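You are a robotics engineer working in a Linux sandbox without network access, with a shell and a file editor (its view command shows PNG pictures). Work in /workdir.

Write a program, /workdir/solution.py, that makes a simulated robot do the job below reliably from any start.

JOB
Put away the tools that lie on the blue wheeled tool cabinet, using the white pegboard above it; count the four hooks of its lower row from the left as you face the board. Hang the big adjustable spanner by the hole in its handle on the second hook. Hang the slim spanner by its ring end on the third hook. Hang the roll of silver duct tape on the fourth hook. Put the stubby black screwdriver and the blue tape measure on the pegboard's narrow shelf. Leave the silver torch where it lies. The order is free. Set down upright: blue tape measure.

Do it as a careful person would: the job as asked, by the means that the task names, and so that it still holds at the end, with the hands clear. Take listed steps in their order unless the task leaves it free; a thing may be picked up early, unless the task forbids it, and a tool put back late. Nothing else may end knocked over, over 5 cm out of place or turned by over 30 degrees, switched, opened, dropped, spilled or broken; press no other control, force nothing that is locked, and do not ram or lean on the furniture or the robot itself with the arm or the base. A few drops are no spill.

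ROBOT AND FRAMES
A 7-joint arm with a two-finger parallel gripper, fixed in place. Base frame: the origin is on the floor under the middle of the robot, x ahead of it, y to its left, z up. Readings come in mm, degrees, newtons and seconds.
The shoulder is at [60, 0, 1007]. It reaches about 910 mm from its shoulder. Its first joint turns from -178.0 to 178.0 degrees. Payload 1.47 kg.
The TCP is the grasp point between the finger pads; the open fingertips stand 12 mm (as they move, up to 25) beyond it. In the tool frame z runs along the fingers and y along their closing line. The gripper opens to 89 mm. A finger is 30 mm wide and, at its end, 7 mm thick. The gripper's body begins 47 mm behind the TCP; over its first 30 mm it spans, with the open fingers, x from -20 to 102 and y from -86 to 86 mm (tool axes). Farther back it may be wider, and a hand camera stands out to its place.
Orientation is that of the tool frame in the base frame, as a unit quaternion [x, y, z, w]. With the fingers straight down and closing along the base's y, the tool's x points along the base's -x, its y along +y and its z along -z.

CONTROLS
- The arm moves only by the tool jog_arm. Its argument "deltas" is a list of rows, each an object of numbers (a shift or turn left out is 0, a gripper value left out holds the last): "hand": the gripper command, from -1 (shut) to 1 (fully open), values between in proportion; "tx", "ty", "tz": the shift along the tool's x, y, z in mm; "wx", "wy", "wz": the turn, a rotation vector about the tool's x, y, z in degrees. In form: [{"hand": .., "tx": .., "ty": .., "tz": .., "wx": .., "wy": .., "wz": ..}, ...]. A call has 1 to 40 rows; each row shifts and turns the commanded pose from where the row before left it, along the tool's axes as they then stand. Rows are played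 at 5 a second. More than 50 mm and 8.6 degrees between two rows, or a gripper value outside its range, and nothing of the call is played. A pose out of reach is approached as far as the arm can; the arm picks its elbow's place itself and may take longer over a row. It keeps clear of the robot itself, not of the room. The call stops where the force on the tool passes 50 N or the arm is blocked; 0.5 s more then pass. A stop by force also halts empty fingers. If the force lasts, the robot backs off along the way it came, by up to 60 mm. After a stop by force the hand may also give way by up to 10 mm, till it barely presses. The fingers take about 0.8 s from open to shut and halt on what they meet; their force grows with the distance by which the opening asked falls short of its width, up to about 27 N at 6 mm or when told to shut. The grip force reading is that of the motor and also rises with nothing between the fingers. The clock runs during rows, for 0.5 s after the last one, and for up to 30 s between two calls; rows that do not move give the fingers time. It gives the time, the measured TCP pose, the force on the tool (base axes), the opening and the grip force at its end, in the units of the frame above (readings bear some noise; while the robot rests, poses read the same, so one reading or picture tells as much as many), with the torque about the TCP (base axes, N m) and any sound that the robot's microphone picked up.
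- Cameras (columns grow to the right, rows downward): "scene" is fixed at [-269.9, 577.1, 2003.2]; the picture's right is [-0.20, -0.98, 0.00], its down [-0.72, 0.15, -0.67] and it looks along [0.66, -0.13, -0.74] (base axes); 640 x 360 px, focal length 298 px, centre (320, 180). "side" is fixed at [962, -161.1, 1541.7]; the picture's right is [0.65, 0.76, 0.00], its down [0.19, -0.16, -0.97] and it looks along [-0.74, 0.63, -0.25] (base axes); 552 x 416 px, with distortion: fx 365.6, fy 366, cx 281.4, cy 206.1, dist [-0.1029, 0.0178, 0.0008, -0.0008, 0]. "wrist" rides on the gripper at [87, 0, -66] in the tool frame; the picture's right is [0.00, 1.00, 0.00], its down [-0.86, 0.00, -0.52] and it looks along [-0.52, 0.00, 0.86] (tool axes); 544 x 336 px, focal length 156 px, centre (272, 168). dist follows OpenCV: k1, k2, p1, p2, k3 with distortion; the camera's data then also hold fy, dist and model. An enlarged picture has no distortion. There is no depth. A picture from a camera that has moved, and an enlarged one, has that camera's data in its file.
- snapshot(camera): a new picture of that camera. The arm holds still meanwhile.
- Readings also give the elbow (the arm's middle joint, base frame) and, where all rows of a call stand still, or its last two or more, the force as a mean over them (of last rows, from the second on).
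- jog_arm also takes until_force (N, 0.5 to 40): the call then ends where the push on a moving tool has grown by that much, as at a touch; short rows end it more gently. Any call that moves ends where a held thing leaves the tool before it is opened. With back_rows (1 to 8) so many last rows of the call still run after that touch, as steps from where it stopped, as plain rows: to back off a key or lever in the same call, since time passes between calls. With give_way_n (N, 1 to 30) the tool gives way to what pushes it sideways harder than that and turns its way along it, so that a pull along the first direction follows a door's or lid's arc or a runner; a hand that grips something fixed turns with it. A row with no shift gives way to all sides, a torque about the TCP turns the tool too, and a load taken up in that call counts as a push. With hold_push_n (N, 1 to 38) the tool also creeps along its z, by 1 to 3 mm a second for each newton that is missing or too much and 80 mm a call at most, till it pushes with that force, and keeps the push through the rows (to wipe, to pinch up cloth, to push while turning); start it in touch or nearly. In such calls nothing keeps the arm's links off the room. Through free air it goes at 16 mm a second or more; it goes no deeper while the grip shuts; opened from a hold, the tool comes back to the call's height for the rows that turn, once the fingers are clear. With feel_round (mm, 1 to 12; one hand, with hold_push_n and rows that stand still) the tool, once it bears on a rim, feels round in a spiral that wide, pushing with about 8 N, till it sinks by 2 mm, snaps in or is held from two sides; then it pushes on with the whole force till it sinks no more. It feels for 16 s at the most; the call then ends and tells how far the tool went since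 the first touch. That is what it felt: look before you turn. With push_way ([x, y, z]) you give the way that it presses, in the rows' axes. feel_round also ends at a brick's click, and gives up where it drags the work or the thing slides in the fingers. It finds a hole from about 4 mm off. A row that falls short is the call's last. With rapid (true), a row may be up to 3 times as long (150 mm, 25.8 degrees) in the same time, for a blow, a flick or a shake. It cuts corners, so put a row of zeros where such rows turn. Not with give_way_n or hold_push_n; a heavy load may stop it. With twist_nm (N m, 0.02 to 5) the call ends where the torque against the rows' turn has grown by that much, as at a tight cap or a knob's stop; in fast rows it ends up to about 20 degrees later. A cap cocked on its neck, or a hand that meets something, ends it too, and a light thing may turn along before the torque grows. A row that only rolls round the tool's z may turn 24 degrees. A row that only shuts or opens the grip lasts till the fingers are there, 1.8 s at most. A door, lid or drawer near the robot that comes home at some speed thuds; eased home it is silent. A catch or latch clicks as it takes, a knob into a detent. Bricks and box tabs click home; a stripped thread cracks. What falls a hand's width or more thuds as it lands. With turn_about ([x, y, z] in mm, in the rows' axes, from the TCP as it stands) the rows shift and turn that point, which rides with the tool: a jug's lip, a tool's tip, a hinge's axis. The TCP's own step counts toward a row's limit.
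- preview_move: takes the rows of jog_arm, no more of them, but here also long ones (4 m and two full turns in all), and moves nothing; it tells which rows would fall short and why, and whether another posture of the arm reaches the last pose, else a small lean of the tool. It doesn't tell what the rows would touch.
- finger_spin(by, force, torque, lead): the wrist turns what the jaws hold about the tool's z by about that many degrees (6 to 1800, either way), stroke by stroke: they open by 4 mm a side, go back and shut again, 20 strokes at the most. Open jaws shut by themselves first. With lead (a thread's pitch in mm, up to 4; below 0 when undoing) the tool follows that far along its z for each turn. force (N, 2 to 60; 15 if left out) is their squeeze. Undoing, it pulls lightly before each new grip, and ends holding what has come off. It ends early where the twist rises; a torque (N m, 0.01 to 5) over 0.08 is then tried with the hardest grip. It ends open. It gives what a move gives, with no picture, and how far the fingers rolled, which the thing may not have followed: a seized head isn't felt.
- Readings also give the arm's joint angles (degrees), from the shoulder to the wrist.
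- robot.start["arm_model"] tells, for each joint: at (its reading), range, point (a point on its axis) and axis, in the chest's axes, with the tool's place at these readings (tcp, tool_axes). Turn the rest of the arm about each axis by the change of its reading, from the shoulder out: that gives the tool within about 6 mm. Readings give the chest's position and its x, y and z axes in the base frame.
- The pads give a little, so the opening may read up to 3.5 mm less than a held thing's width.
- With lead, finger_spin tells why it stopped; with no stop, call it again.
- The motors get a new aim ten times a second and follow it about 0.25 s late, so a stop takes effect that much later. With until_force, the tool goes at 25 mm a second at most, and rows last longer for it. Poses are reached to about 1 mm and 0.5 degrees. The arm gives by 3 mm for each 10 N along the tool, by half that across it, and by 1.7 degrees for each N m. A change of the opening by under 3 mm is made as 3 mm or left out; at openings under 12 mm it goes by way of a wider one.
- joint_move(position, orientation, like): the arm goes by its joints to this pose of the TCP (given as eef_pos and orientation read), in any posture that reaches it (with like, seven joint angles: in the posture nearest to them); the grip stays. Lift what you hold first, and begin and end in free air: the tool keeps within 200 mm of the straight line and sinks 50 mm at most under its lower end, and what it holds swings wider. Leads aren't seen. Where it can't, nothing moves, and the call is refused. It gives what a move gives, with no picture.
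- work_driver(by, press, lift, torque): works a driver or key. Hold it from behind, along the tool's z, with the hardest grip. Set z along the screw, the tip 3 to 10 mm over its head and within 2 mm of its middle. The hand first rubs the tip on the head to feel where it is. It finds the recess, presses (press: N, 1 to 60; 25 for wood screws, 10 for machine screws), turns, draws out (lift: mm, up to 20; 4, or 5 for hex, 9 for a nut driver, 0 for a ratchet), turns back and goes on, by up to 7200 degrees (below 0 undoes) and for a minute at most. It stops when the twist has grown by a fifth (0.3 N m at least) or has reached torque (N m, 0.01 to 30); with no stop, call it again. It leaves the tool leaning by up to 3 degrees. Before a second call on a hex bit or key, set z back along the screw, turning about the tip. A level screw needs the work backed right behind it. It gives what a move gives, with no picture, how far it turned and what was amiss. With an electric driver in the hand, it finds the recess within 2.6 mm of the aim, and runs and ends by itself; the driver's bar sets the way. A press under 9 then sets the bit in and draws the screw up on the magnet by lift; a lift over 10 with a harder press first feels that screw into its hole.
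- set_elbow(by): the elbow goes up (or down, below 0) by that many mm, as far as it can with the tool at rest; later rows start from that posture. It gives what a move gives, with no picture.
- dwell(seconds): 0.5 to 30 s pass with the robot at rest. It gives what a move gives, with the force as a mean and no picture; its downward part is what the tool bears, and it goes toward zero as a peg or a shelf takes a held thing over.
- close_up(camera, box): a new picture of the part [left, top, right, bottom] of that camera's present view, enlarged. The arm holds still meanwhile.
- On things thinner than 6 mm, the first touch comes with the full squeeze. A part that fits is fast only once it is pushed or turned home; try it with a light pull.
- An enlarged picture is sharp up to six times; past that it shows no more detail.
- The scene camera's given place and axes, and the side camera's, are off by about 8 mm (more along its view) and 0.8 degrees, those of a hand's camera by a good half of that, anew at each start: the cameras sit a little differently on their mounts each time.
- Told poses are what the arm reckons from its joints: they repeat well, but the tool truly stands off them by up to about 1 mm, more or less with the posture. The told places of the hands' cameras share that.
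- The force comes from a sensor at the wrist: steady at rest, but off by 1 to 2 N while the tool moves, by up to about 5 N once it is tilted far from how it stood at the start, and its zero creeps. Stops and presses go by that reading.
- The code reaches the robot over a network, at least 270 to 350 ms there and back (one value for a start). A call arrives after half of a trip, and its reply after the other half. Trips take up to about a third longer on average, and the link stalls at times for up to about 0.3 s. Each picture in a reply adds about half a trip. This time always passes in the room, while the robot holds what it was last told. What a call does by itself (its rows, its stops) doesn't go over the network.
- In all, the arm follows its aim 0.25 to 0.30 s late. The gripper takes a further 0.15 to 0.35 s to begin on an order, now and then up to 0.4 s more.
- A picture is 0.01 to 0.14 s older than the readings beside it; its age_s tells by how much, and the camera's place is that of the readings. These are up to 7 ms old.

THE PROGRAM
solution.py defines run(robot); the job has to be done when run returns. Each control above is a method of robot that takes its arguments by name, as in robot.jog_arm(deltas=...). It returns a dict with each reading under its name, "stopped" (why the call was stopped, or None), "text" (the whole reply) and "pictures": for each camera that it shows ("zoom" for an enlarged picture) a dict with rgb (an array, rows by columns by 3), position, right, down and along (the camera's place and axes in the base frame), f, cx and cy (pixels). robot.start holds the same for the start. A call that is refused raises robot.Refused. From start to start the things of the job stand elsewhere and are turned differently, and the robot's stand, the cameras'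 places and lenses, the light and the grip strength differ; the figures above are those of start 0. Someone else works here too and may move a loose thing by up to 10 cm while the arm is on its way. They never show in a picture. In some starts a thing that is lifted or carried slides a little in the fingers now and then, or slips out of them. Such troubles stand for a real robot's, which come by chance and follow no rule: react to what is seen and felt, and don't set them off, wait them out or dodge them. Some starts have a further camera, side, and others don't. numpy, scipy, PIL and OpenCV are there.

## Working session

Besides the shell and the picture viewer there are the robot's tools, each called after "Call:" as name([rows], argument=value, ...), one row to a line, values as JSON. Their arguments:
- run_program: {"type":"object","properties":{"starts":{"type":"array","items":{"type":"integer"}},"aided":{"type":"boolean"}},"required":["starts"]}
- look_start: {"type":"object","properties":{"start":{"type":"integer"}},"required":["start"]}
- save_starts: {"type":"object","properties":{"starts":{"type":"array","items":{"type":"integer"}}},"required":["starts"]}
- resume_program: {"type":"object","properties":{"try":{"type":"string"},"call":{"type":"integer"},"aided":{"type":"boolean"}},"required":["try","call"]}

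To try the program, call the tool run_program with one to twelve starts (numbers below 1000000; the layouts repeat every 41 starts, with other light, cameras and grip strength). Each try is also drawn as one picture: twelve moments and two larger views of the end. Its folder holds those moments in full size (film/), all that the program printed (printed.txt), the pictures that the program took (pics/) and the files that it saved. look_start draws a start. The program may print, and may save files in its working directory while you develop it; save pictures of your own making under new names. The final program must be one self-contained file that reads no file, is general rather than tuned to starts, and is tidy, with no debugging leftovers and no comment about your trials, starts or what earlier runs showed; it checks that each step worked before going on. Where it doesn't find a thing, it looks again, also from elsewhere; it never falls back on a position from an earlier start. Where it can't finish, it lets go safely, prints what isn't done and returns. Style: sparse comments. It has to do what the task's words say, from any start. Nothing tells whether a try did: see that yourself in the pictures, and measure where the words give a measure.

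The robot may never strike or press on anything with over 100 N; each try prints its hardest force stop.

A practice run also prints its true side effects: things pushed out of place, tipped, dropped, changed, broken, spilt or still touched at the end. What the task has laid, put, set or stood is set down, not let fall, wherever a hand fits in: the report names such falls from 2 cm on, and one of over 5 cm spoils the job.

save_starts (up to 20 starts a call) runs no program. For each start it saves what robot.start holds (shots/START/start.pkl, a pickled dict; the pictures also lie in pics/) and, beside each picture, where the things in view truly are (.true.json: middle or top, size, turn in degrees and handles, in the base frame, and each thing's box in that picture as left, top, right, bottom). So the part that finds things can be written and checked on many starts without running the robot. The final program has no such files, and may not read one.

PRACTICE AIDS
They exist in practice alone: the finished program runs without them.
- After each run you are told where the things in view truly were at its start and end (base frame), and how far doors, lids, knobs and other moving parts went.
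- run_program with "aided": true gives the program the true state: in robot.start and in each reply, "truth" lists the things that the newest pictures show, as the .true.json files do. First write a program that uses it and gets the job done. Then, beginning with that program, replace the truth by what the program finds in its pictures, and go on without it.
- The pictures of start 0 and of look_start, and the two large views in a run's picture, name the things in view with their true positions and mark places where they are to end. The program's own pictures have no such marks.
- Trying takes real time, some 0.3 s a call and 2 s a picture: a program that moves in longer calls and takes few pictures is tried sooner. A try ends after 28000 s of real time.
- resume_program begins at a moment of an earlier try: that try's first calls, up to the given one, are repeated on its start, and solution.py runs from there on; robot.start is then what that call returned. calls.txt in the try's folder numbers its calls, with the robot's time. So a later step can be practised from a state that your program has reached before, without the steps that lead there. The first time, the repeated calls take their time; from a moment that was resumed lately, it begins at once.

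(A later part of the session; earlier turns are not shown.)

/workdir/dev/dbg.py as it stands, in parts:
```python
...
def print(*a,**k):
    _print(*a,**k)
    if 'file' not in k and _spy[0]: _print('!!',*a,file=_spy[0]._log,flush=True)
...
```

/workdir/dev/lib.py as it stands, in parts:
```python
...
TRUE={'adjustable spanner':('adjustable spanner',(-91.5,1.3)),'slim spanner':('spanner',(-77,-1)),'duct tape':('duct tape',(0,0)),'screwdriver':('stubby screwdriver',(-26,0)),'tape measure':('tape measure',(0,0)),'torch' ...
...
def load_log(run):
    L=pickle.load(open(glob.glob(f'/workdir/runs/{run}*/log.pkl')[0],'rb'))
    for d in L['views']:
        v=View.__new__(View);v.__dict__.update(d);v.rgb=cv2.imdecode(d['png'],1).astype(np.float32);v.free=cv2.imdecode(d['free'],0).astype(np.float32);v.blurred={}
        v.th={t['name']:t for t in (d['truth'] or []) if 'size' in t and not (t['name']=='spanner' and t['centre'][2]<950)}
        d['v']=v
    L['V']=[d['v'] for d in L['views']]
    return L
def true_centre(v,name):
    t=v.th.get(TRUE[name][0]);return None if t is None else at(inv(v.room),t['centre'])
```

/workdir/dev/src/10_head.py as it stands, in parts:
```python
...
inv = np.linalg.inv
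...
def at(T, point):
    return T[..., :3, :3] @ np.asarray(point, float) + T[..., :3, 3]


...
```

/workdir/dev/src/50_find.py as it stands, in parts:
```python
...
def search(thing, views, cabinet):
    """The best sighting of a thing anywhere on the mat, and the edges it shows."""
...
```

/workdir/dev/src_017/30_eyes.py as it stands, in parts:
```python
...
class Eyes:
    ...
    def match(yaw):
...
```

```bash
cd /workdir/dev; cat dbg.py; cat spy.py; grep -c leant ../runs/020*/spy.txt; python spy.py ../runs/020_start0 s | head -80
```

```text
import sys,pickle,time,traceback
LOG={'views':[],'fits':[],'notes':[]};_spy=[None];_job=[None]
def _where(n=2):
    names=[];f=sys._getframe(n);thing=''
    while f and f.f_code.co_name not in('work','run','_run'):
        if not f.f_code.co_name.startswith(('<','_')): names.append(f.f_code.co_name)
        if not thing and isinstance(f.f_locals.get('other',f.f_locals.get('thing')),Thing): thing=f.f_locals.get('other',f.f_locals.get('thing')).name
        f=f.f_back
    return thing,'<'.join(names)
def _note(*a):
    print('#',*a,file=_spy[0]._log,flush=True)
class Spy:
    def __init__(s,robot,log): s._r=robot;s.start=robot.start;s.Refused=robot.Refused;s._log=log;s._last=robot.start;s._n=0;s._truth=None
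    def __getattr__(s,name):
        f=getattr(s._r,name)
        def call(**k):
            s._n+=1
            short={a:(np.round(b,1).tolist() if a in('position','like') else b) for a,b in k.items() if a not in('deltas','orientation')}
            if 'deltas' in k: short['rows']=len(k['deltas']);short['sum']={a:round(sum(r.get(a,0) for r in k['deltas']),1) for a in k['deltas'][0]}
            try: r=f(**k)
            except s.Refused as e:
                s._n-=1;print(name,short,'REFUSED',e,'from',s._last['joint angles'],file=s._log,flush=True);raise
            s._truth=r.get('truth')
            w='<'.join(x for x in _where()[1].split('<') if x not in('jog','call','take'))
            if 'eef_pos' in r:
                s._last=r;extra=[l for l in r['text'].split('\n') if not l.startswith(('time','eef','orient','contact','wrist_t','width','finger_f','joint a','elbow','chest','mean','joints allow','truth'))]
                room=_job[0].arm.room if _job[0] else np.eye(4)
                print(s._n,'<'.join(w.split('<')[:2]),name,short,'->',r['time'],at(inv(room),r['eef_pos']).round(1).tolist(),np.round(r['joint angles']).astype(int).tolist(),'F',(room[:3,:3].T@r.get('mean force',r['contact_force'])).round(1).tolist(),'w',r['width'],r['stopped'],extra,file=s._log,flush=True)
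            else: print(s._n,name,short,file=s._log,flush=True)
            return r
        return call
_look=Eyes.look
def _spied_look(self,points=None):
    v=_look(self,points);v.id=len(LOG['views']);j=_job[0]
    LOG['views'].append(dict(png=cv2.imencode('.png',v.rgb.astype(np.uint8))[1],free=cv2.imencode('.png',v.free.astype(np.uint8))[1],f=v.f,centre=v.centre,told=v.told,pose=v.pose,id=v.id,where=_where(),truth=_spy[0]._truth,room=self.arm.room,tool=self.arm.pose,width=self.arm.width,call=_spy[0]._n,hold=j.hold,hooks=j.hooks.copy(),cabinet=j.cabinet,things={t.name:(t.pose,t.placed) for t in j.things}))
    return v
Eyes.look=_spied_look
_settle=settle
def settle(edges,start,views,spread,signed,*a,**k):
    r=_settle(edges,start,views,spread,signed,*a,**k);w=_where()
    LOG['fits'].append(dict(edges=edges,start=start,views=[getattr(v,'id',-1) for v in views],spread=spread,signed=signed,pose=r.pose,score=r.score,sight=r.sight,where=w))
    if 'search' not in w[1]: _note('fit',len(LOG['fits'])-1,w[0],'<'.join(w[1].split('<')[:3]),'view',getattr(views[0],'id',-1),f'score {r.score:.2f} sight {r.sight:.2f}',untwist(inv(start)@r.pose).round(1).tolist())
    return r
_search=search
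def search(thing,views,cabinet):
    r=_search(thing,views,cabinet)
    if r[0].pose is not None: _note('search',thing.name,f'{r[0].score:.2f}',r[0].pose[:3,3].round(1).tolist(),round(heading(r[0].pose[:,0])),r[0].pose[2,:3].round(1).tolist())
    return r
_init=Job.__init__
def _spied_init(self,robot): _init(self,robot);_job[0]=self
Job.__init__=_spied_init
_choose=Job.choose
def _spied_choose(self):
    t0=time.time();m=_choose(self)
    if m: _note('move',m.thing.name,round(m.cost),'turning' if m.turning else '','grip z',m.plan.grip.pose[:3,2].round(2).tolist(),'w',m.plan.grip.width,m.plan.grip.opening,'goal',m.plan.goal[-1][:3,3].round().tolist(),f'{time.time()-t0:.0f}s')
    return m
Job.choose=_spied_choose
_print=print
def print(*a,**k):
    _print(*a,**k)
    if 'file' not in k and _spy[0]: _print('!!',*a,file=_spy[0]._log,flush=True)
_run=run
def run(robot):
    _spy[0]=Spy(robot,open('spy.txt','w'));t0=time.time()
    try: _run(_spy[0])
    finally:
        pickle.dump(LOG,open('log.pkl','wb'));_note('real',round(time.time()-t0),'cpu',round(time.process_time()))
import sys,re
n=0;lo,hi=(int(sys.argv[2]),int(sys.argv[3])) if len(sys.argv)>3 else (0,1e9);short=len(sys.argv)==3
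for l in open(sys.argv[1]+'/spy.txt'):
    if l[0].isdigit(): n=int(l.split()[0])
    if not lo<=n<=hi or 'close_up' in l or 'snapshot' in l: continue
    if short and l[0].isdigit() and l.rstrip().endswith('None []'): continue
    l=re.sub(r"'sum': \{(.*?)\}",lambda m:re.sub(r"'\w+': ","",m.group(1)),l.rstrip())
    l=l.replace("'","").replace(' None []','').replace('jog_arm ','').replace(', ',' ').replace('until_force: ','uf').replace('rows: ','r').replace('-0.0','0').replace('.0 ',' ').replace('.0]',']')
    l=re.sub(r'stopped in row (\d+): the force on the tool changed.*',r'STOP \1',l);l=re.sub(r'\[-?\d+( -?\d+){6}\] ','',l) if short else l
    print(l[:260])
../runs/020_start0/spy.txt:0
../runs/020_start10/spy.txt:0
../runs/020_start16/spy.txt:0
../runs/020_start17/spy.txt:0
../runs/020_start19/spy.txt:0
../runs/020_start20/spy.txt:0
../runs/020_start21/spy.txt:0
../runs/020_start22/spy.txt:0
../runs/020_start24/spy.txt:0
../runs/020_start25/spy.txt:0
../runs/020_start26/spy.txt:0
../runs/020_start27/spy.txt:0
# fit 0  survey view 6 score 0.87 sight 0.98 [-0.6 -2 0 0 0 0]
# search adjustable spanner 0.91 [43.1 -183.9 964.5] -90 [0 0 1]
# search slim spanner 0.92 [-28.4 -324.6 964] 136 [0 0 1]
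# search duct tape 0.80 [-230.4 -343 984] 110 [0 0 1]
# search torch 0.75 [241.2 -103.7 982] 89 [0 0 1]
# search tape measure 0.70 [38.8 -83.1 993.5] -85 [0 0 1]
# search screwdriver 0.75 [172.9 -339.9 976.5] -24 [0 0 1]
# move screwdriver 332  grip z [-0.87 0 -0.5] w 35 62 goal [-12 -29 1244] 9s
# fit 14 screwdriver on_mat<sight<confirm view 12 score 0.74 sight 1.00 [-0.3 0 0 0 0 1.8]
# fit 15 adjustable spanner on_mat<sight<confirm_neighbours view 13 score 0.79 sight 1.00 [0.1 -0.4 0 0 0 -0.6]
# fit 16 slim spanner on_mat<sight<confirm_neighbours view 13 score 0.79 sight 0.99 [0.4 1.2 0 0 0 -0.8]
# fit 17 torch on_mat<sight<confirm_neighbours view 13 score 0.79 sight 1.00 [-6.7 -1.4 0 0 0 1.6]
# fit 18 screwdriver refit<pick<put_away view 14 score 0.44 sight 0.42 [0.5 0.4 0 0 0 -0.5]
# fit 19 screwdriver refit<pick<put_away view 14 score 0.63 sight 0.43 [0.6 3.9 0 0 0 3.5]
32 travel<present {r12 216.2 99.1 12.3 -21.4 -4.3 -0.2} -> 82.7 [219.6 -303.9 1129.2] F [-0.3 -0.4 -0.8] w 0 stopped in row 4: the held thing left the tool; the commanded pose is now the measured one [heard: thud thud stopped in row 4: the held thing left the 
!! screwdriver: it slipped out of the fingers
33 set_width<recover {r1 0.4} -> 84.7 [219.8 -303.5 1129.3] F [0 -0.3 -0.6] w 61.6 None [heard: thud]
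# fit 20 screwdriver survey<recover view 15 score 0.83 sight 0.97 [-0.1 0.6 0 0 0 0.1]
# fit 21 adjustable spanner on_mat<survey<recover view 15 score 0.89 sight 1.00 [-0.1 0.2 0 0 0 -0.1]
# fit 22 slim spanner on_mat<survey<recover view 15 score 0.91 sight 1.00 [-0.1 -0.1 0 0 0 -0.1]
# fit 23 duct tape on_mat<survey<recover view 17 score 0.83 sight 1.00 [0 -0.4 0 0 0 -9.8]
# fit 24 torch on_mat<survey<recover view 15 score 0.79 sight 1.00 [0.5 -1.2 0 0 0 0]
# fit 25 tape measure on_mat<survey<recover view 16 score 0.71 sight 0.68 [0.1 -0.3 0 0 0 0.5]
# search screwdriver 0.37 [-179.6 -7.7 976.5] 163 [0 0 1]
# fit 27 screwdriver survey<recover view 21 score 0.86 sight 0.96 [-0.1 0.4 0 0 0 0]
# fit 28 adjustable spanner on_mat<survey<recover view 21 score 0.89 sight 1.00 [0.1 0 0 0 0 0.2]
# fit 29 slim spanner on_mat<survey<recover view 21 score 0.91 sight 1.00 [-0.2 0.2 0 0 0 -0.1]
# fit 30 duct tape on_mat<survey<recover view 23 score 0.83 sight 1.00 [-0.1 0.1 0 0 0 -0.6]
# fit 31 torch on_mat<survey<recover view 22 score 0.75 sight 1.00 [-1.7 0.7 0 0 0 0.3]
# fit 32 tape measure on_mat<survey<recover view 22 score 0.70 sight 0.74 [0.8 -0.1 0 0 0 0.2]
# search screwdriver 0.58 [-304.1 -426.3 976.5] 108 [0 0 1]
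# move screwdriver 439 turning grip z [0.5 0 -0.87] w 35 62 goal [-48 -227 976] 4s
# fit 34 screwdriver on_mat<sight<confirm view 27 score 0.36 sight 1.00 [12.4 3.2 0 0 0 -1.1]
!! screwdriver: it is not where it was seen
# fit 35 screwdriver survey<recover view 28 score 0.89 sight 0.96 [-0.2 -0.3 0 0 0 -0.1]
# fit 36 adjustable spanner on_mat<survey<recover view 28 score 0.91 sight 1.00 [0 -0.3 0 0 0 0.1]
# fit 37 slim spanner on_mat<survey<recover view 28 score 0.92 sight 1.00 [0.1 0.1 0 0 0 0.1]
# fit 38 duct tape on_mat<survey<recover view 28 score 0.83 sight 1.00 [-0.1 0.2 0 0 0 -0.7]
# fit 39 torch on_mat<survey<recover view 30 score 0.78 sight 1.00 [0.5 0.3 0 0 0 -0.6]
# fit 40 tape measure on_mat<survey<recover view 29 score 0.69 sight 0.67 [-0.1 0.1 0 0 0 0.3]
# fit 41 screwdriver on_mat<survey<recover view 33 score 0.55 sight 1.00 [13.4 -7.3 0 0 0 -2.1]
# search screwdriver 0.43 [306.2 -356.1 976.5] -80 [0 0 1]
# fit 45 screwdriver survey<recover view 34 score 0.86 sight 0.96 [0.2 0.3 0 0 0 0]
# fit 46 adjustable spanner on_mat<survey<recover view 34 score 0.88 sight 1.00 [0.1 0.1 0 0 0 -0.1]
# fit 47 slim spanner on_mat<survey<recover view 34 score 0.90 sight 1.00 [-0.1 0 0 0 0 -0.1]
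# fit 48 duct tape on_mat<survey<recover view 34 score 0.83 sight 1.00 [0.1 -0.2 0 0 0 2.2]
# fit 49 torch on_mat<survey<recover view 36 score 0.75 sight 1.00 [-0.1 -0.6 0 0 0 0.8]
# fit 50 tape measure on_mat<survey<recover view 35 score 0.69 sight 0.74 [0 0.6 0 0 0 -0.9]
# search screwdriver 0.51 [-1.1 -406.8 976.5] -151 [0 0 1]
# move screwdriver 455 turning grip z [-0.34 0 -0.94] w 35 62 goal [124 -310 976] 11s
# fit 53 screwdriver on_mat<sight<confirm view 40 score 0.33 sight 1.00 [-0.8 7.1 0 0 0 -14.2]
!! screwdriver: it is not where it was seen
# fit 54 screwdriver survey<recover view 41 score 0.84 sight 0.92 [-0.2 -0.3 0 0 0 0]
# fit 55 adjustable spanner on_mat<survey<recover view 41 score 0.90 sight 1.00 [-0.3 -0.3 0 0 0 -0.2]
# fit 56 slim spanner on_mat<survey<recover view 41 score 0.89 sight 1.00 [0.3 0.2 0 0 0 0]
# fit 57 duct tape on_mat<survey<recover view 41 score 0.82 sight 1.00 [0.3 0.3 0 0 0 -1.2]
# fit 58 torch on_mat<survey<recover view 42 score 0.76 sight 1.00 [0.8 0.5 0 0 0 -0.1]
# fit 59 tape measure on_mat<survey<recover view 41 score 0.70 sight 0.68 [-0.3 -0.9 0 0 0 0.5]
# fit 60 screwdriver on_mat<survey<recover view 41 score 0.42 sight 0.70 [-5 25.3 0 0 0 -23.2]
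# search screwdriver 0.44 [19.2 -416.3 976.5] -17 [0 0 1]
# fit 63 screwdriver survey<recover view 47 score 0.88 sight 0.95 [0.3 0.6 0 0 0 0.1]
# fit 64 adjustable spanner on_mat<survey<recover view 47 score 0.91 sight 1.00 [0.3 0.5 0 0 0 0.4]
# fit 65 slim spanner on_mat<survey<recover view 47 score 0.91 sight 1.00 [-0.4 -0.3 0 0 0 0.1]
# fit 66 duct tape on_mat<survey<recover view 47 score 0.85 sight 1.00 [-0.2 -0.2 0 0 0 -1]
# fit 67 torch on_mat<survey<recover view 49 score 0.76 sight 1.00 [-1.2 -0.1 0 0 0 -0.9]
# fit 68 tape measure on_mat<survey<recover view 48 score 0.71 sight 0.73 [0.4 0.1 0 0 0 1.2]
# move tape measure 197  grip z [-0.87 0 -0.5] w 30 60 goal [35 -47 1262] 4s
# fit 70 tape measure on_mat<sight<confirm view 53 score 0.53 sight 0.51 [-0.9 -0.6 0 0 0 2.9]
# fit 71 torch on_mat<sight<confirm_neighbours view 54 score 0.72 sight 0.67 [1.5 1.1 0 0 0 -2]
# fit 72 tape measure refit<pick<put_away view 55 score 0.32 sight 0.27 [0.2 0.1 0 0 0 0]
# fit 73 tape measure refit<pick<put_away view 55 score 0.32 sight 0.21 [6.4 -14.2 0 0 0 1.2]
# fit 74 tape measure refit<check_hold<present view 56 score 0.28 sight 0.16 [0.2 -0.4 0.1 -0.1 0 0]
# fit 75 tape measure refit<check_hold<present view 56 score 0.32 sight 0.16 [-5.4 -0.9 -4.1 -0.5 7.3 0.3]
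103 shift<lower {uf3 r26 -22.5 0 13.1 0 0 0} -> 227 [34.5 -53.6 1265.3] F [0 -0.6 -0.8] w 32.1 STOP 14
# fit 76 tape measure is_in_place<put_away view 57 score 0.60 sight 0.50 [0.8 -1.9 0.7 -1.8 -0.6 2.7]
# move duct tape 164  grip z [0 0 -1] w 22 48 goal [368 -56 1388] 8s
# fit 77 duct tape on_mat<sight<confirm view 58 score 0.74 sight 0.89 [1.3 -0.1 0 0 0 -3.1]
# fit 78 slim spanner on_mat<sight<confirm_neighbours view 59 score 0.84 sight 0.74 [0.7 -1.9 0 0 0 1]
# fit 79 duct tape refit<pick<put_away view 60 score 0.71 sight 0.54 [-0.4 0.4 0 0 0 -0.1]
# fit 80 duct tape refit<pick<put_away view 60 score 0.72 sight 0.54 [-0.4 0.5 0 0 0 -2.5]
```

```bash
cd /workdir/dev; python spy.py ../runs/020_start0 20 36; ls ../runs/020_start0; cat ../runs/020_start0/printed.txt | head -40; cat slides.py; cat lib.py
```

```text
# fit 0  survey view 6 score 0.87 sight 0.98 [-0.6 -2 0 0 0 0]
# search adjustable spanner 0.91 [43.1 -183.9 964.5] -90 [0 0 1]
# search slim spanner 0.92 [-28.4 -324.6 964] 136 [0 0 1]
# search duct tape 0.80 [-230.4 -343 984] 110 [0 0 1]
# search torch 0.75 [241.2 -103.7 982] 89 [0 0 1]
# search tape measure 0.70 [38.8 -83.1 993.5] -85 [0 0 1]
# search screwdriver 0.75 [172.9 -339.9 976.5] -24 [0 0 1]
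# move screwdriver 332  grip z [-0.87 0 -0.5] w 35 62 goal [-12 -29 1244] 9s
23 set_width<pick {r1 0.4} -> 60.4 [-131.6 -418 1243.9] [101 16 4 56 145 -80 -121] F [0.2 0.1 -0.4] w 62.0
24 travel<pick {r12 156.8 258.7 180.9 18.2 44.9 -31.7} -> 65.2 [144 -134.3 1303.2] [72 -2 -22 99 92 15 -118] F [0.2 0.2 -0.6] w 62.0
25 travel<pick {r10 -259.6 -180.1 -119.7 48.3 -9.2 7.0} -> 68 [233.2 -367.2 1069.8] [53 -15 -38 128 52 78 -114] F [0 -0.6 -0.9] w 62.0
# fit 14 screwdriver on_mat<sight<confirm view 12 score 0.74 sight 1.00 [-0.3 0 0 0 0 1.8]
# fit 15 adjustable spanner on_mat<sight<confirm_neighbours view 13 score 0.79 sight 1.00 [0.1 -0.4 0 0 0 -0.6]
# fit 16 slim spanner on_mat<sight<confirm_neighbours view 13 score 0.79 sight 0.99 [0.4 1.2 0 0 0 -0.8]
# fit 17 torch on_mat<sight<confirm_neighbours view 13 score 0.79 sight 1.00 [-6.7 -1.4 0 0 0 1.6]
28 pick<put_away {uf6 r10 -39.3 2.3 88.2 1.4 -0.4 -0.8} -> 74.5 [181.4 -343.6 991.3] [56 -7 -35 134 62 70 -123] F [0 -0.3 -0.5] w 62.0
# fit 18 screwdriver refit<pick<put_away view 14 score 0.44 sight 0.42 [0.5 0.4 0 0 0 -0.5]
# fit 19 screwdriver refit<pick<put_away view 14 score 0.63 sight 0.43 [0.6 3.9 0 0 0 3.5]
30 set_width<pick {r1 -1.0} -> 77 [181.6 -343.6 991.7] [56 -7 -35 134 62 70 -123] F [0.1 -0.2 -0.6] w 35.6
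31 pick<put_away {r10 42.9 -0.3 -89.7 0 0 0} -> 80 [234.2 -365 1073.6] [52 -13 -38 126 52 81 -114] F [-0.1 -0.3 -1.6] w 35.6
32 travel<present {r12 216.2 99.1 12.3 -21.4 -4.3 -0.2} -> 82.7 [219.6 -303.9 1129.2] [53 -12 -30 117 51 71 -102] F [-0.3 -0.4 -0.8] w 0 stopped in row 4: the held thing left the tool; the commanded pose is now the measured one [heard: thud thud stopped in row
!! screwdriver: it slipped out of the fingers
33 set_width<recover {r1 0.4} -> 84.7 [219.8 -303.5 1129.3] [53 -12 -30 117 51 71 -102] F [0 -0.3 -0.6] w 61.6 None [heard: thud]
34 travel<reach {r6 83.3 -57.2 -118.7 -22.9 -25.8 12.0} -> 87 [194.1 -374.8 1271.6] [42 -31 -2 109 12 70 -49] F [0.7 0.6 0] w 61.6
calls.txt
film
film.png
log.pkl
pics
printed.txt
solution.py
spy.txt
screwdriver: it slipped out of the fingers
screwdriver: it is not where it was seen
screwdriver: it is not where it was seen
adjustable spanner: it slipped out of the fingers
slim spanner: it slipped out of the fingers
Not done: screwdriver
exec(open('/workdir/dev/lib.py').read())
# true moves on the mat, and true places in the hand, from aided runs
for run in sorted(sum([glob.glob(f'/workdir/runs/{r}*') for r in sys.argv[1].split(',')],[])):
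  if not os.path.exists(run+'/log.pkl'): continue
  L=load_log(os.path.basename(run));last={};held={}
  for v in L['V']:
    for name,(nm,off) in TRUE.items():
        t=v.th.get(nm)
        if not t: continue
        c=at(inv(v.room),t['centre'])
        mine=v.where[0]==name
        if mine and v.where[1].startswith('check_hold') and name in held:
            d=at(inv(v.tool),c)-held[name]
            if np.linalg.norm(d)>3: print(os.path.basename(run),v.id,name,'SLID in tool axes',d.round(1),'tilt',t['tilt'],'w',v.width)
            last.pop(name,None)
        elif c[2]<1005:
            if mine and 'pick' in v.where[1] and 'confirm' not in v.where[1]: held[name]=at(inv(v.tool),c)*(1,name=="duct tape",1)
            if name in last and np.linalg.norm(np.subtract(t['centre'],last[name][0]))>8:
                print(os.path.basename(run),v.id,name,'MOVED',(v.room[:3,:3].T@np.subtract(t['centre'],last[name][0])).round(),'turn',t['yaw']-last[name][1],'tilt',t['tilt'],'to',c.round(),v.where[0][:5],v.where[1][:40])
            last[name]=(t['centre'],t['yaw'])
import glob,pickle,json,os,sys,time
exec(''.join(open(f).read() for f in sorted(glob.glob('/workdir/dev/src/*.py'))))
np.set_printoptions(precision=2,suppress=True,linewidth=170)
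def truth_of(s):
    th={}
    for f in glob.glob(f'/workdir/shots/{s%41}/pics/*.true.json'):
        for t in json.load(open(f))['things']:
            if 'size' in t: th[t['name']]=t
    return th
def true_room(th):
    sh=th['pegboard shelf'];R=spin(2,sh['yaw']);o=np.array(sh['top'])*[1,1,0]
    if R[:,1]@o<0:R=spin(2,sh['yaw']+180)
    return frame(o+R[:,1]*48.7,R)
def load_view(d):
    v=View.__new__(View);v.__dict__.update(d);v.rgb=v.rgb.astype(np.float32);v.free=v.free.astype(np.float32);v.blurred={};v.free[max(int(v.centre[1]+BODY_SLOPE*v.f),0):]=0;return v
def montage(ims,cols,name='/workdir/view/m.png',sc=1):
    h=max(i.shape[0] for i in ims);w=max(i.shape[1] for i in ims);rows=(len(ims)+cols-1)//cols
    M=np.zeros((rows*h,cols*w,3),np.uint8)
    for k,i in enumerate(ims): M[k//cols*h:k//cols*h+i.shape[0],k%cols*w:k%cols*w+i.shape[1]]=np.clip(i,0,255)
    if sc!=1: M=cv2.resize(M,None,fx=sc,fy=sc,interpolation=cv2.INTER_AREA)
    cv2.imwrite(name,M[...,::-1])
def datasets():
    for f in sorted(glob.glob('/workdir/runs/*/data.pkl')):
        s=int(f.split('start')[1].split('/')[0]);d=pickle.load(open(f,'rb'))
        for k in ('cal','hooks','survey','close'): d[k]=[load_view(v) for v in d.get(k,[])]
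        yield s,d
TRUE={'adjustable spanner':('adjustable spanner',(-91.5,1.3)),'slim spanner':('spanner',(-77,-1)),'duct tape':('duct tape',(0,0)),'screwdriver':('stubby screwdriver',(-26,0)),'tape measure':('tape measure',(0,0)),'torch':('torch',(0,0))}
def true_pose(thing,th,room):
    nm,off=TRUE[thing.name]
    t=[v for k,v in th.items() if k==nm or (nm=='torch' and nm in k)]
    if not t: return None
    t=t[0]
    return inv(room)@frame((*t['centre'][:2],MAT+thing.height),spin(2,t['yaw']))@frame((*off,0))
def truth_of(s):
    th={}
    for f in glob.glob(f'/workdir/shots/{s%41}/pics/*.true.json'):
        for t in json.load(open(f))['things']:
            if 'size' in t and not (t['name']=='spanner' and t['centre'][2]<950): th[t['name']]=t
    return th
class Fake:
    def __init__(s,n): s.start=pickle.load(open(f'/workdir/shots/{n}/start.pkl','rb'))

def overlay(view,edges,T,sc=2,crop=True,size=0.01,color=(255,0,0),im=None):
    if im is None: im=cv2.resize(view.rgb*(0.6+0.4*view.free[...,None]),None,fx=sc,fy=sc,interpolation=cv2.INTER_CUBIC).clip(0,255).astype(np.uint8)
    i,o,seen=outline(edges,T[None],view,size);p=(i[0]+0.5)*sc-0.5
    for q,s in zip(p,seen[0]):
        if s>0.3 and np.abs(q).max()<1e4: cv2.circle(im,(int(q[0]*8),int(q[1]*8)),9,color,-1,cv2.LINE_AA,3)
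    if crop:
        lo=np.clip(p.min(0)-25,0,None).astype(int);hi=(p.max(0)+25).astype(int);im=im[lo[1]:max(hi[1],lo[1]+5),lo[0]:max(hi[0],lo[0]+5)]
    return im
def fitbox(im,w,h):
    if im.size==0: return np.zeros((h,w,3),np.uint8)
    k=min(w/im.shape[1],h/im.shape[0]);return cv2.resize(im,None,fx=k*0.999,fy=k*0.999,interpolation=cv2.INTER_AREA if k<1 else cv2.INTER_CUBIC)

def load_log(run):
    L=pickle.load(open(glob.glob(f'/workdir/runs/{run}*/log.pkl')[0],'rb'))
    for d in L['views']:
        v=View.__new__(View);v.__dict__.update(d);v.rgb=cv2.imdecode(d['png'],1).astype(np.float32);v.free=cv2.imdecode(d['free'],0).astype(np.float32);v.blurred={}
        v.th={t['name']:t for t in (d['truth'] or []) if 'size' in t and not (t['name']=='spanner' and t['centre'][2]<950)}
        d['v']=v
    L['V']=[d['v'] for d in L['views']]
    return L
def true_centre(v,name):
    t=v.th.get(TRUE[name][0]);return None if t is None else at(inv(v.room),t['centre'])
```

```bash
cd /workdir/dev; cat > t_tmp.py <<'E'
exec(open('/workdir/dev/lib.py').read())
L=load_log('020_start0')
v=L['V'][-1];print(at(inv(v.room),(818,77,9)), inv(v.room)[:3,3])
for v in L['V'][10:30]:
    print(v.id,v.where,true_centre(v,'screwdriver'))
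E
python t_tmp.py; sed -n 28,36p ../runs/020_start0/calls.txt | cut -c1-400; grep -h "left the tool" ../runs/0{15,16,17,19,20}*/spy.txt | cut -c1-330 | sed 's/stopped in row.*heard/heard/' | head -60
```

```text
[ 673.81 -192.95    9.  ] [ 149.14 -825.22    0.  ]
10 ('', 'mat_views<survey') [ 197.05 -347.98  976.  ]
11 ('', 'mat_views<survey') [ 197.05 -347.98  976.  ]
12 ('screwdriver', 'close_look<confirm<pick<put_away') [ 197.05 -347.98  976.  ]
13 ('screwdriver', 'confirm_neighbours<pick<put_away') [ 197.05 -347.98  976.  ]
14 ('screwdriver', 'close_look<pick<put_away') [ 197.05 -347.98  976.  ]
15 ('screwdriver', 'mat_views<survey<recover') [ 673.81 -192.95    9.  ]
16 ('screwdriver', 'mat_views<survey<recover') [ 673.81 -192.95    9.  ]
17 ('screwdriver', 'mat_views<survey<recover') [ 673.81 -192.95    9.  ]
18 ('screwdriver', 'mat_views<survey<recover') [ 673.81 -192.95    9.  ]
19 ('screwdriver', 'mat_views<survey<recover') [ 673.81 -192.95    9.  ]
20 ('screwdriver', 'mat_views<survey<recover') [ 673.81 -192.95    9.  ]
21 ('screwdriver', 'mat_views<survey<recover') [ 673.81 -192.95    9.  ]
22 ('screwdriver', 'mat_views<survey<recover') [ 673.81 -192.95    9.  ]
23 ('screwdriver', 'mat_views<survey<recover') [ 673.81 -192.95    9.  ]
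24 ('screwdriver', 'mat_views<survey<recover') [ 673.81 -192.95    9.  ]
25 ('screwdriver', 'mat_views<survey<recover') [ 673.81 -192.95    9.  ]
26 ('screwdriver', 'mat_views<survey<recover') [ 673.81 -192.95    9.  ]
27 ('screwdriver', 'close_look<confirm<pick<put_away') [ 673.81 -192.95    9.  ]
28 ('screwdriver', 'mat_views<survey<recover') [ 673.81 -192.95    9.  ]
29 ('screwdriver', 'mat_views<survey<recover') [ 673.81 -192.95    9.  ]
28 74.5 s jog_arm
29 74.8 s close_up
30 77.0 s jog_arm
31 80.0 s jog_arm
32 82.7 s jog_arm
33 84.7 s jog_arm
34 87.0 s jog_arm
35 87.4 s close_up
36 87.9 s close_up
50 pick<put_away jog_arm {'rows': 10, 'sum': {'tx': 42.6, 'ty': -0.0, 'tz': -89.8, 'wx': -0.0, 'wy': 0.0, 'wz': -0.0}} -> 123.6 [-61.9, -153.9, 1071.1] [132, -11, -140, 111, 92, -34, -80] F [-0.6, 0.6, 0.5] w 21.4 stopped in row 10: the held thing left the tool; the commanded pose is now the measured one ['stopped in row 10: the
162 thread<hang jog_arm {'rows': 10, 'sum': {'tx': 164.5, 'ty': -0.5, 'tz': 13.1, 'wx': -0.3, 'wy': 36.6, 'wz': -0.2}} -> 426.4 [113.0, -201.5, 1431.8] [-52, -12, -7, 83, 15, 49, -18] F [0.5, -0.8, 0.1] w 0.0 heard: thud, thud', 'stoppe
180 pick<put_away jog_arm {'rows': 9, 'sum': {'tx': 7.1, 'ty': -0.1, 'tz': -84.6, 'wx': -0.0, 'wy': -0.0, 'wz': -0.0}} -> 464.3 [114.6, -200.2, 1070.8] [-58, -2, 0, 109, 6, 54, -16] F [0.4, -0.1, -0.4] w 0.0 stopped in row 9: the held thing left the tool; the commanded pose is now the measured one ['stopped in row 9: the held th
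200 travel<present jog_arm {'rows': 12, 'sum': {'tx': -18.4, 'ty': -3.3, 'tz': -255.5, 'wx': 0.1, 'wy': -4.2, 'wz': 0.4}} -> 505.4 [115.3, -225.1, 1143.2] [-61, -6, 2, 100, 6, 67, -16] F [0.1, -0.1, -0.3] w 0.0 heard: thud', 'stopped in 
105 pick<put_away jog_arm {'rows': 9, 'sum': {'tx': 20.5, 'ty': -0.2, 'tz': -89.6, 'wx': -0.0, 'wy': -0.0, 'wz': -0.0}} -> 274.6 [25.7, -308.0, 1038.7] [56, -17, 25, 134, -31, 31, 60] F [0.3, 0.1, -1.2] w 0.0 stopped in row 6: the held thing left the tool; the commanded pose is now the measured one ['stopped in row 6: the held t
156 travel<present jog_arm {'rows': 12, 'sum': {'tx': 107.8, 'ty': 161.4, 'tz': -191.2, 'wx': 8.9, 'wy': -6.2, 'wz': -30.2}} -> 387.6 [18.4, -283.7, 1226.5] [46, 16, 48, 61, -24, 101, 60] F [0.4, -0.1, -0.4] w 0.0 stopped in row 9: the held thing left the tool; the commanded pose is now the measured one ['stopped in row 9: the h
49 pick<put_away jog_arm {'rows': 15, 'sum': {'tx': 37.4, 'ty': -44.0, 'tz': -136.6, 'wx': 0.0, 'wy': -0.0, 'wz': 0.0}} -> 122.1 [81.4, -97.3, 1049.0] [45, 17, -4, 104, 97, 40, -114] F [-0.9, 1.8, 0.6] w 51.1 stopped in row 10: the held thing left the tool; the commanded pose is now the measured one ['stopped in row 10: the held
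66 pick<put_away jog_arm {'rows': 13, 'sum': {'tx': 45.1, 'ty': -26.9, 'tz': -115.8, 'wx': -0.0, 'wy': 0.0, 'wz': -0.0}} -> 165.8 [87.0, -100.6, 1038.4] [34, 18, 8, 104, 95, 39, -117] F [-0.4, 1.6, 0.4] w 39.2 stopped in row 7: the held thing left the tool; the commanded pose is now the measured one ['stopped in row 7: the held 
215 back_out<deliver jog_arm {'until_force': 20, 'rows': 40, 'sum': {'tx': 58.6, 'ty': -13.0, 'tz': -115.0, 'wx': 0.3, 'wy': -55.0, 'wz': 1.7}} -> 580.9 [119.7, -94.7, 1359.2] [-49, 92, 127, 79, -175, 24, 61] F [-0.2, 0.3, -0.4] w 0.0 stopped in row 4: the held thing left the tool; the commanded pose is now the measured one ['th
99 travel<present jog_arm {'rows': 12, 'sum': {'tx': -30.0, 'ty': -177.6, 'tz': 73.1, 'wx': 20.2, 'wy': -5.6, 'wz': 17.2}} -> 291.3 [116.6, -247.3, 1109.6] [64, 9, -7, 86, -22, 83, -144] F [0.3, -0.4, -0.2] w 0.0 heard: thud', 'stopped i
30 pick<put_away jog_arm {'rows': 10, 'sum': {'tx': 42.9, 'ty': -0.3, 'tz': -89.7, 'wx': 0.0, 'wy': 0.0, 'wz': 0.0}} -> 79.6 [221.0, -410.5, 1050.9] [32, -42, -41, 142, 119, -18, -141] F [0.1, -2.0, 1.9] w 11.5 stopped in row 8: the held thing left the tool; the commanded pose is now the measured one ['stopped in row 8: the held
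104 pick<put_away jog_arm {'rows': 9, 'sum': {'tx': 12.6, 'ty': 0.0, 'tz': -87.2, 'wx': 0.0, 'wy': -0.0, 'wz': 0.0}} -> 258.6 [127.6, -284.8, 1044.0] [-16, -20, 17, 135, 13, 35, -12] F [0.0, -0.5, 0.2] w 0.0 stopped in row 7: the held thing left the tool; the commanded pose is now the measured one ['stopped in row 7: the held th
158 thread<hang jog_arm {'rows': 10, 'sum': {'tx': 164.9, 'ty': -0.8, 'tz': -18.0, 'wx': 0.1, 'wy': 36.9, 'wz': -0.2}} -> 367.8 [113.2, -202.4, 1431.7] [-8, 1, 13, 62, -5, 66, 6] F [0.2, -0.4, 0.7] w 0.0 heard: thud, thud', 'stopped in 
40 pick<put_away jog_arm {'rows': 11, 'sum': {'tx': 35.8, 'ty': -4.4, 'tz': -102.1, 'wx': -0.0, 'wy': 0.0, 'wz': 0.0}} -> 94.8 [41.4, -151.7, 1070.2] [-66, 5, 11, 114, 79, 24, -94] F [-0.0, -0.7, -0.1] w 17.7 stopped in row 10: the held thing left the tool; the commanded pose is now the measured one ['stopped in row 10: the held
111 thread<hang jog_arm {'rows': 10, 'sum': {'tx': 163.6, 'ty': -1.0, 'tz': 13.5, 'wx': -0.0, 'wy': 37.0, 'wz': 0.1}} -> 277.8 [-114.0, -272.6, 1379.3] [73, -2, -28, 66, -30, 83, 39] F [0.2, -0.6, 0.7] w 0.0 heard: thud', 'stopped in row
32 travel<present jog_arm {'rows': 12, 'sum': {'tx': 216.2, 'ty': 99.1, 'tz': 12.3, 'wx': -21.4, 'wy': -4.3, 'wz': -0.2}} -> 82.7 [219.6, -303.9, 1129.2] [53, -12, -30, 117, 51, 71, -102] F [-0.3, -0.4, -0.8] w 0.0 heard: thud, thud', 's
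199 travel<present jog_arm {'rows': 11, 'sum': {'tx': -45.1, 'ty': -47.8, 'tz': 30.0, 'wx': 4.7, 'wy': 0.2, 'wz': -63.6}} -> 485.7 [-30.8, -250.0, 1084.0] [24, 33, 66, 72, -29, 91, -113] F [-0.2, -0.4, -0.4] w 0.0 heard: thud', 'stopped 
121 pick<put_away jog_arm {'rows': 9, 'sum': {'tx': 7.0, 'ty': -0.0, 'tz': -84.6, 'wx': 0.0, 'wy': -0.0, 'wz': -0.0}} -> 312.2 [-99.3, -319.1, 1055.4] [-50, -17, 12, 126, 2, 51, 7] F [0.1, -1.1, -0.4] w 0.0 stopped in row 8: the held thing left the tool; the commanded pose is now the measured one ['stopped in row 8: the held thi
173 thread<hang jog_arm {'until_force': 3, 'rows': 18, 'sum': {'tx': -19.3, 'ty': 0.1, 'tz': 28.3, 'wx': 0.2, 'wy': -0.3, 'wz': -0.1}} -> 444.7 [-115.4, -170.8, 1394.2] [-63, -27, 109, 56, 12, 54, 17] F [-0.6, -0.7, 0.0] w 0.0 stopped in row 18: the held thing left the tool; the commanded pose is now the measured one ['stopped i
203 travel<present jog_arm {'rows': 12, 'sum': {'tx': 74.6, 'ty': 149.7, 'tz': -192.0, 'wx': -0.8, 'wy': -4.5, 'wz': -2.0}} -> 504.5 [0.3, -295.5, 1229.9] [19, 0, 45, 78, -7, 87, 17] F [0.2, 0.2, 0.0] w 0.0 heard: thud', 'stopped in row 
50 pick<put_away jog_arm {'rows': 10, 'sum': {'tx': 42.6, 'ty': -0.1, 'tz': -89.8, 'wx': -0.0, 'wy': -0.0, 'wz': -0.0}} -> 124.1 [-185.3, -319.4, 1078.1] [82, -16, -20, 133, 70, 38, -98] F [0.7, -0.3, -0.5] w 0.0 stopped in row 10: the held thing left the tool; the commanded pose is now the measured one ['stopped in row 10: the 
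173 travel<present jog_arm {'rows': 12, 'sum': {'tx': 92.9, 'ty': 171.6, 'tz': -179.2, 'wx': 2.5, 'wy': -5.1, 'wz': 3.1}} -> 425.2 [46.3, -282.9, 1216.7] [51, -3, -8, 84, 3, 84, 2] F [-0.3, 0.1, 0.1] w 0.0 heard: thud', 'stopped in row 
95 travel<present jog_arm {'rows': 12, 'sum': {'tx': 158.5, 'ty': -209.7, 'tz': 12.9, 'wx': 20.7, 'wy': 1.4, 'wz': -12.7}} -> 236.9 [-224.3, -214.6, 1219.9] [129, -6, -133, 100, -73, 17, 68] F [-1.3, -0.3, -0.6] w 0.0 heard: thud', 'sto
206 thread<hang jog_arm {'rows': 10, 'sum': {'tx': 165.1, 'ty': -0.2, 'tz': -18.6, 'wx': -0.1, 'wy': 37.0, 'wz': -0.0}} -> 505.8 [112.3, -225.2, 1411.1] [47, -13, -60, 66, -31, 79, 23] F [-1.4, 0.1, -0.3] w 0.0 heard: thud', 'stopped in 
224 pick<put_away jog_arm {'rows': 9, 'sum': {'tx': 7.3, 'ty': -0.0, 'tz': -84.7, 'wx': 0.0, 'wy': -0.0, 'wz': 0.0}} -> 542.8 [117.1, -245.7, 1071.3] [31, -23, -55, 118, -30, 59, 32] F [-0.8, -0.0, 0.1] w 0.0 stopped in row 9: the held thing left the tool; the commanded pose is now the measured one ['stopped in row 9: the held t
32 pick<put_away jog_arm {'rows': 10, 'sum': {'tx': 43.1, 'ty': 0.1, 'tz': -89.7, 'wx': 0.0, 'wy': 0.0, 'wz': -0.0}} -> 82.6 [110.0, -231.1, 1060.0] [19, 11, 40, 106, -64, 91, 119] F [0.3, 0.0, 0.6] w 21.2 stopped in row 9: the held thing left the tool; the commanded pose is now the measured one ['stopped in row 9: the held thin
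31 travel<present jog_arm {'rows': 12, 'sum': {'tx': 152.4, 'ty': -187.1, 'tz': 64.6, 'wx': 38.7, 'wy': 6.1, 'wz': 0.8}} -> 80.8 [3.0, -231.4, 1170.0] [-12, -5, 37, 116, 86, -11, -64] F [-0.3, -0.4, 0.2] w 0.0 heard: thud', 'stopped in r
194 thread<hang jog_arm {'rows': 10, 'sum': {'tx': 168.3, 'ty': 1.0, 'tz': 5.4, 'wx': -0.6, 'wy': 36.7, 'wz': 0.5}} -> 486.6 [113.6, -191.4, 1437.4] [-30, 7, 39, 64, -13, 50, 9] F [0.0, 0.0, 0.1] w 0.0 heard: thud', 'stopped in row 10: 
220 check_hold<present jog_arm {'rows': 6, 'sum': {'tx': -22.3, 'ty': 115.7, 'tz': 18.7, 'wx': -0.1, 'wy': -0.0, 'wz': -0.1}} -> 540.8 [-4.4, -250.6, 1075.1] [-90, 14, 108, 120, -32, 27, -156] F [0.2, 0.1, 0.2] w 0.0 heard: thud', 'stopp
239 pick<put_away jog_arm {'rows': 9, 'sum': {'tx': 12.8, 'ty': -0.1, 'tz': -87.2, 'wx': -0.0, 'wy': -0.0, 'wz': 0.0}} -> 581.6 [41.5, -288.8, 1071.1] [-87, 35, 112, 119, -46, 51, 28] F [-0.1, 0.1, -0.1] w 0.0 stopped in row 9: the held thing left the tool; the commanded pose is now the measured one ['stopped in row 9: the held 
```

View /workdir/runs/020_start0/film.png

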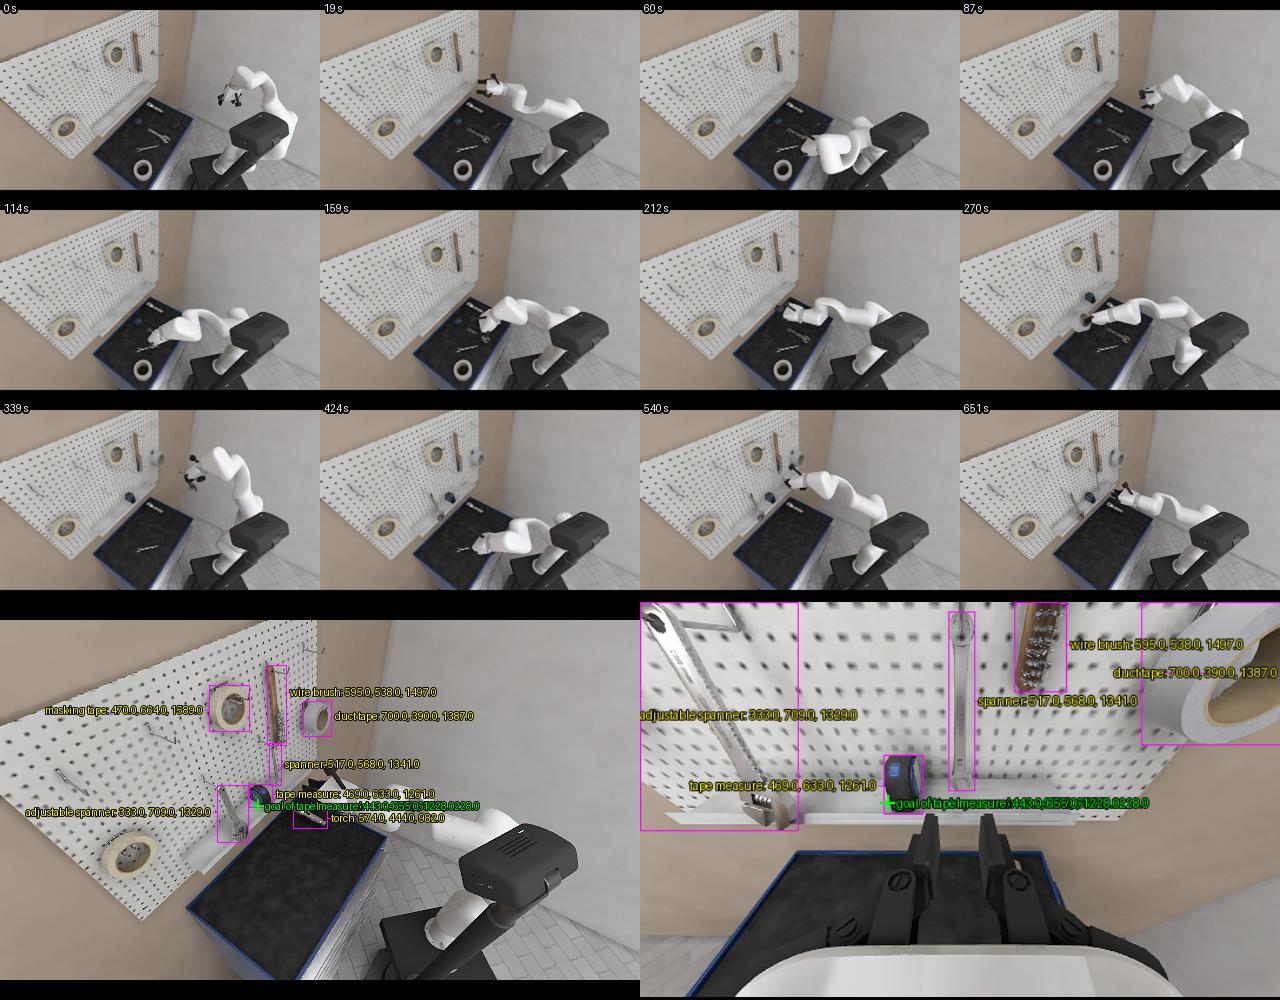

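```bash
cd /workdir/dev; cat > t_slip.py <<'E'
exec(open('/workdir/dev/lib.py').read())
import re
for run in sorted(sum([glob.glob(f'/workdir/runs/{r}*') for r in sys.argv[1].split(',')],[])):
  if not os.path.exists(run+'/log.pkl'): continue
  lines=open(run+'/spy.txt').read().split('\n')
  if not any('left the tool' in l for l in lines): continue
  L=load_log(os.path.basename(run));name=None;t0=0;p0=None
  for l in lines:
    if l.startswith('# move'): name=[n for n in TRUE if l[7:].startswith(n)][0];gz=re.search(r'grip z (\[.*?\])',l).group(1)
    m=re.match(r'(\d+) (\S+) .*?-> ([\d.]+) (\[.*?\])',l)
    if not m: continue
    n,t,p=int(m.group(1)),float(m.group(3)),np.array(eval(m.group(4)))
    if "'hand': -1.0" in l: t0,p0=t,p
    if 'left the tool' in l:
        c=None
        for v in L['V']:
            if v.call>n and true_centre(v,name) is not None: c=true_centre(v,name);tilt=v.th[TRUE[name][0]]['tilt'];break
        print(f"{os.path.basename(run):12s}{name[:11]:12s}{m.group(2)[:12]:13s} dt {t-t0:5.1f} from",p0.round(),'at',p.round(),'to',None if c is None else c.round(),'run',None if c is None else round(np.linalg.norm((c-p)[:2])),'tilt',tilt,gz)
E
python t_slip.py 015,016,017,019,020 | sort -k2,2
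```

```text
017_start8  adjustable  travel<prese  dt  18.1 from [  51. -265.  988.] at [ 117. -247. 1110.] to [  95. -248.  968.] run 22 tilt 0 [-0.17, 0.0, -0.98]
019_start9  adjustable  thread<hang   dt  34.6 from [  40. -287.  990.] at [-114. -273. 1379.] to [-119. -258.  968.] run 15 tilt 0 [-0.5, 0.0, -0.87]
020_start0  screwdriver travel<prese  dt   5.7 from [ 182. -344.  992.] at [ 220. -304. 1129.] to [ 674. -193.    9.] run 468 tilt 166 [-0.87, 0.0, -0.5]
017_start6  slim spanne back_out<del  dt 113.9 from [  -2. -247.  990.] at [ 120.  -95. 1359.] to [ 114.  -44. 1341.] run 51 tilt 90 [-0.5, 0.0, -0.87]
020_start0  slim spanne travel<prese  dt   9.6 from [ -86. -268.  985.] at [ -31. -250. 1084.] to [ -48. -248.  964.] run 18 tilt 1 [0.0, 0.0, -1.0]
016_start4  tape measur pick<put_awa  dt   3.1 from [-63. -99. 990.] at [ -62. -154. 1071.] to [ -79. -125.  993.] run 34 tilt 1 [0.0, 0.87, -0.5]
017_start13 adjustable  pick<put_awa  dt   2.7 from [  26. -289.  989.] at [  26. -308. 1039.] to [  19. -282.  968.] run 27 tilt 0 [-0.64, 0.0, -0.77]
019_start15 adjustable  pick<put_awa  dt   2.8 from [ 127. -267.  989.] at [ 128. -285. 1044.] to [ 124. -263.  968.] run 22 tilt 0 [-0.5, 0.0, -0.87]
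020_start17 adjustable  thread<hang   dt  33.8 from [  32. -287.  990.] at [-115. -171. 1394.] to [-115.  -88. 1329.] run 83 tilt 79 [-0.5, 0.0, -0.87]
019_start12 screwdriver pick<put_awa  dt   2.4 from [ 225. -375.  991.] at [ 221. -410. 1051.] to [ 265. -345.  969.] run 79 tilt 166 [0.87, 0.0, -0.5]
020_start22 screwdriver pick<put_awa  dt   2.5 from [ 153. -230.  992.] at [ 110. -231. 1060.] to [ 158. -186.  970.] run 66 tilt 154 [0.87, 0.0, -0.5]
020_start26 screwdriver travel<prese  dt   6.6 from [ 136. -290.  991.] at [   3. -231. 1170.] to [ -26. -156.  969.] run 80 tilt 166 [0.87, 0.0, -0.5]
017_start11 slim spanne pick<put_awa  dt   3.6 from [ 114. -179.  989.] at [ 115. -200. 1071.] to [ 115. -190.  964.] run 10 tilt 1 [-0.34, 0.0, -0.94]
017_start11 slim spanne thread<hang   dt  13.8 from [ -91. -340.  989.] at [ 113. -202. 1432.] to [ 115. -173.  964.] run 28 tilt 1 [-0.5, 0.0, -0.87]
017_start11 slim spanne travel<prese  dt   5.3 from [ 115. -196.  989.] at [ 115. -225. 1143.] to [ 105. -218.  964.] run 13 tilt 1 [-0.34, 0.0, -0.94]
017_start13 slim spanne travel<prese  dt   6.3 from [ -89. -266.  989.] at [  18. -284. 1226.] to [ -10. -277.  964.] run 29 tilt 1 [-0.34, 0.0, -0.94]
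019_start15 slim spanne thread<hang   dt  12.1 from [ -93. -283.  989.] at [ 113. -202. 1432.] to [ 114. -189.  964.] run 13 tilt 1 [-0.34, 0.0, -0.94]
020_start16 slim spanne pick<put_awa  dt   3.1 from [ -99. -302.  989.] at [ -99. -319. 1055.] to [ -97. -306.  964.] run 14 tilt 1 [-0.34, 0.0, -0.94]
020_start17 slim spanne travel<prese  dt   6.1 from [ -89. -302.  989.] at [   0. -296. 1230.] to [ -28. -291.  964.] run 29 tilt 1 [-0.34, 0.0, -0.94]
020_start20 slim spanne travel<prese  dt   6.2 from [ -96. -302.  989.] at [  46. -283. 1217.] to [  20. -278.  964.] run 26 tilt 1 [-0.34, 0.0, -0.94]
020_start21 slim spanne pick<put_awa  dt   3.5 from [ 117. -224.  989.] at [ 117. -246. 1071.] to [ 116. -238.  964.] run 7 tilt 1 [-0.34, 0.0, -0.94]
020_start21 slim spanne thread<hang   dt  12.6 from [ -92. -302.  989.] at [ 112. -225. 1411.] to [ 115. -218.  964.] run 8 tilt 1 [-0.34, 0.0, -0.94]
020_start26 slim spanne check_hold<p  dt  13.0 from [129. -83. 989.] at [  -4. -251. 1075.] to [  27. -241.  964.] run 33 tilt 1 [-0.64, 0.0, -0.77]
020_start26 slim spanne pick<put_awa  dt   3.2 from [  33. -258.  990.] at [  42. -289. 1071.] to [  33. -264.  964.] run 26 tilt 1 [-0.5, 0.0, -0.87]
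020_start26 slim spanne thread<hang   dt  12.0 from [   2. -237.  990.] at [ 114. -191. 1437.] to [130. -72. 969.] run 120 tilt 4 [-0.5, 0.0, -0.87]
017_start23 tape measur pick<put_awa  dt   2.2 from [ 73. -68. 993.] at [  87. -101. 1038.] to [ 65. -65. 993.] run 42 tilt 1 [0.0, -0.94, -0.34]
017_start23 tape measur pick<put_awa  dt   2.7 from [ 61. -35. 993.] at [  81.  -97. 1049.] to [ 66. -59. 993.] run 42 tilt 1 [0.0, -0.94, -0.34]
019_start16 tape measur pick<put_awa  dt   2.8 from [ 27. -95. 998.] at [  41. -152. 1070.] to [  30. -115.  993.] run 38 tilt 1 [0.87, 0.0, -0.5]
020_start20 tape measur pick<put_awa  dt   2.8 from [-236. -295.  996.] at [-185. -319. 1078.] to [-225. -297.  993.] run 45 tilt 1 [0.87, 0.0, -0.5]
020_start21 tape measur travel<prese  dt   7.8 from [   1. -166. 1007.] at [-224. -215. 1220.] to [-220. -191.  993.] run 24 tilt 1 [-0.94, 0.0, -0.34]
```

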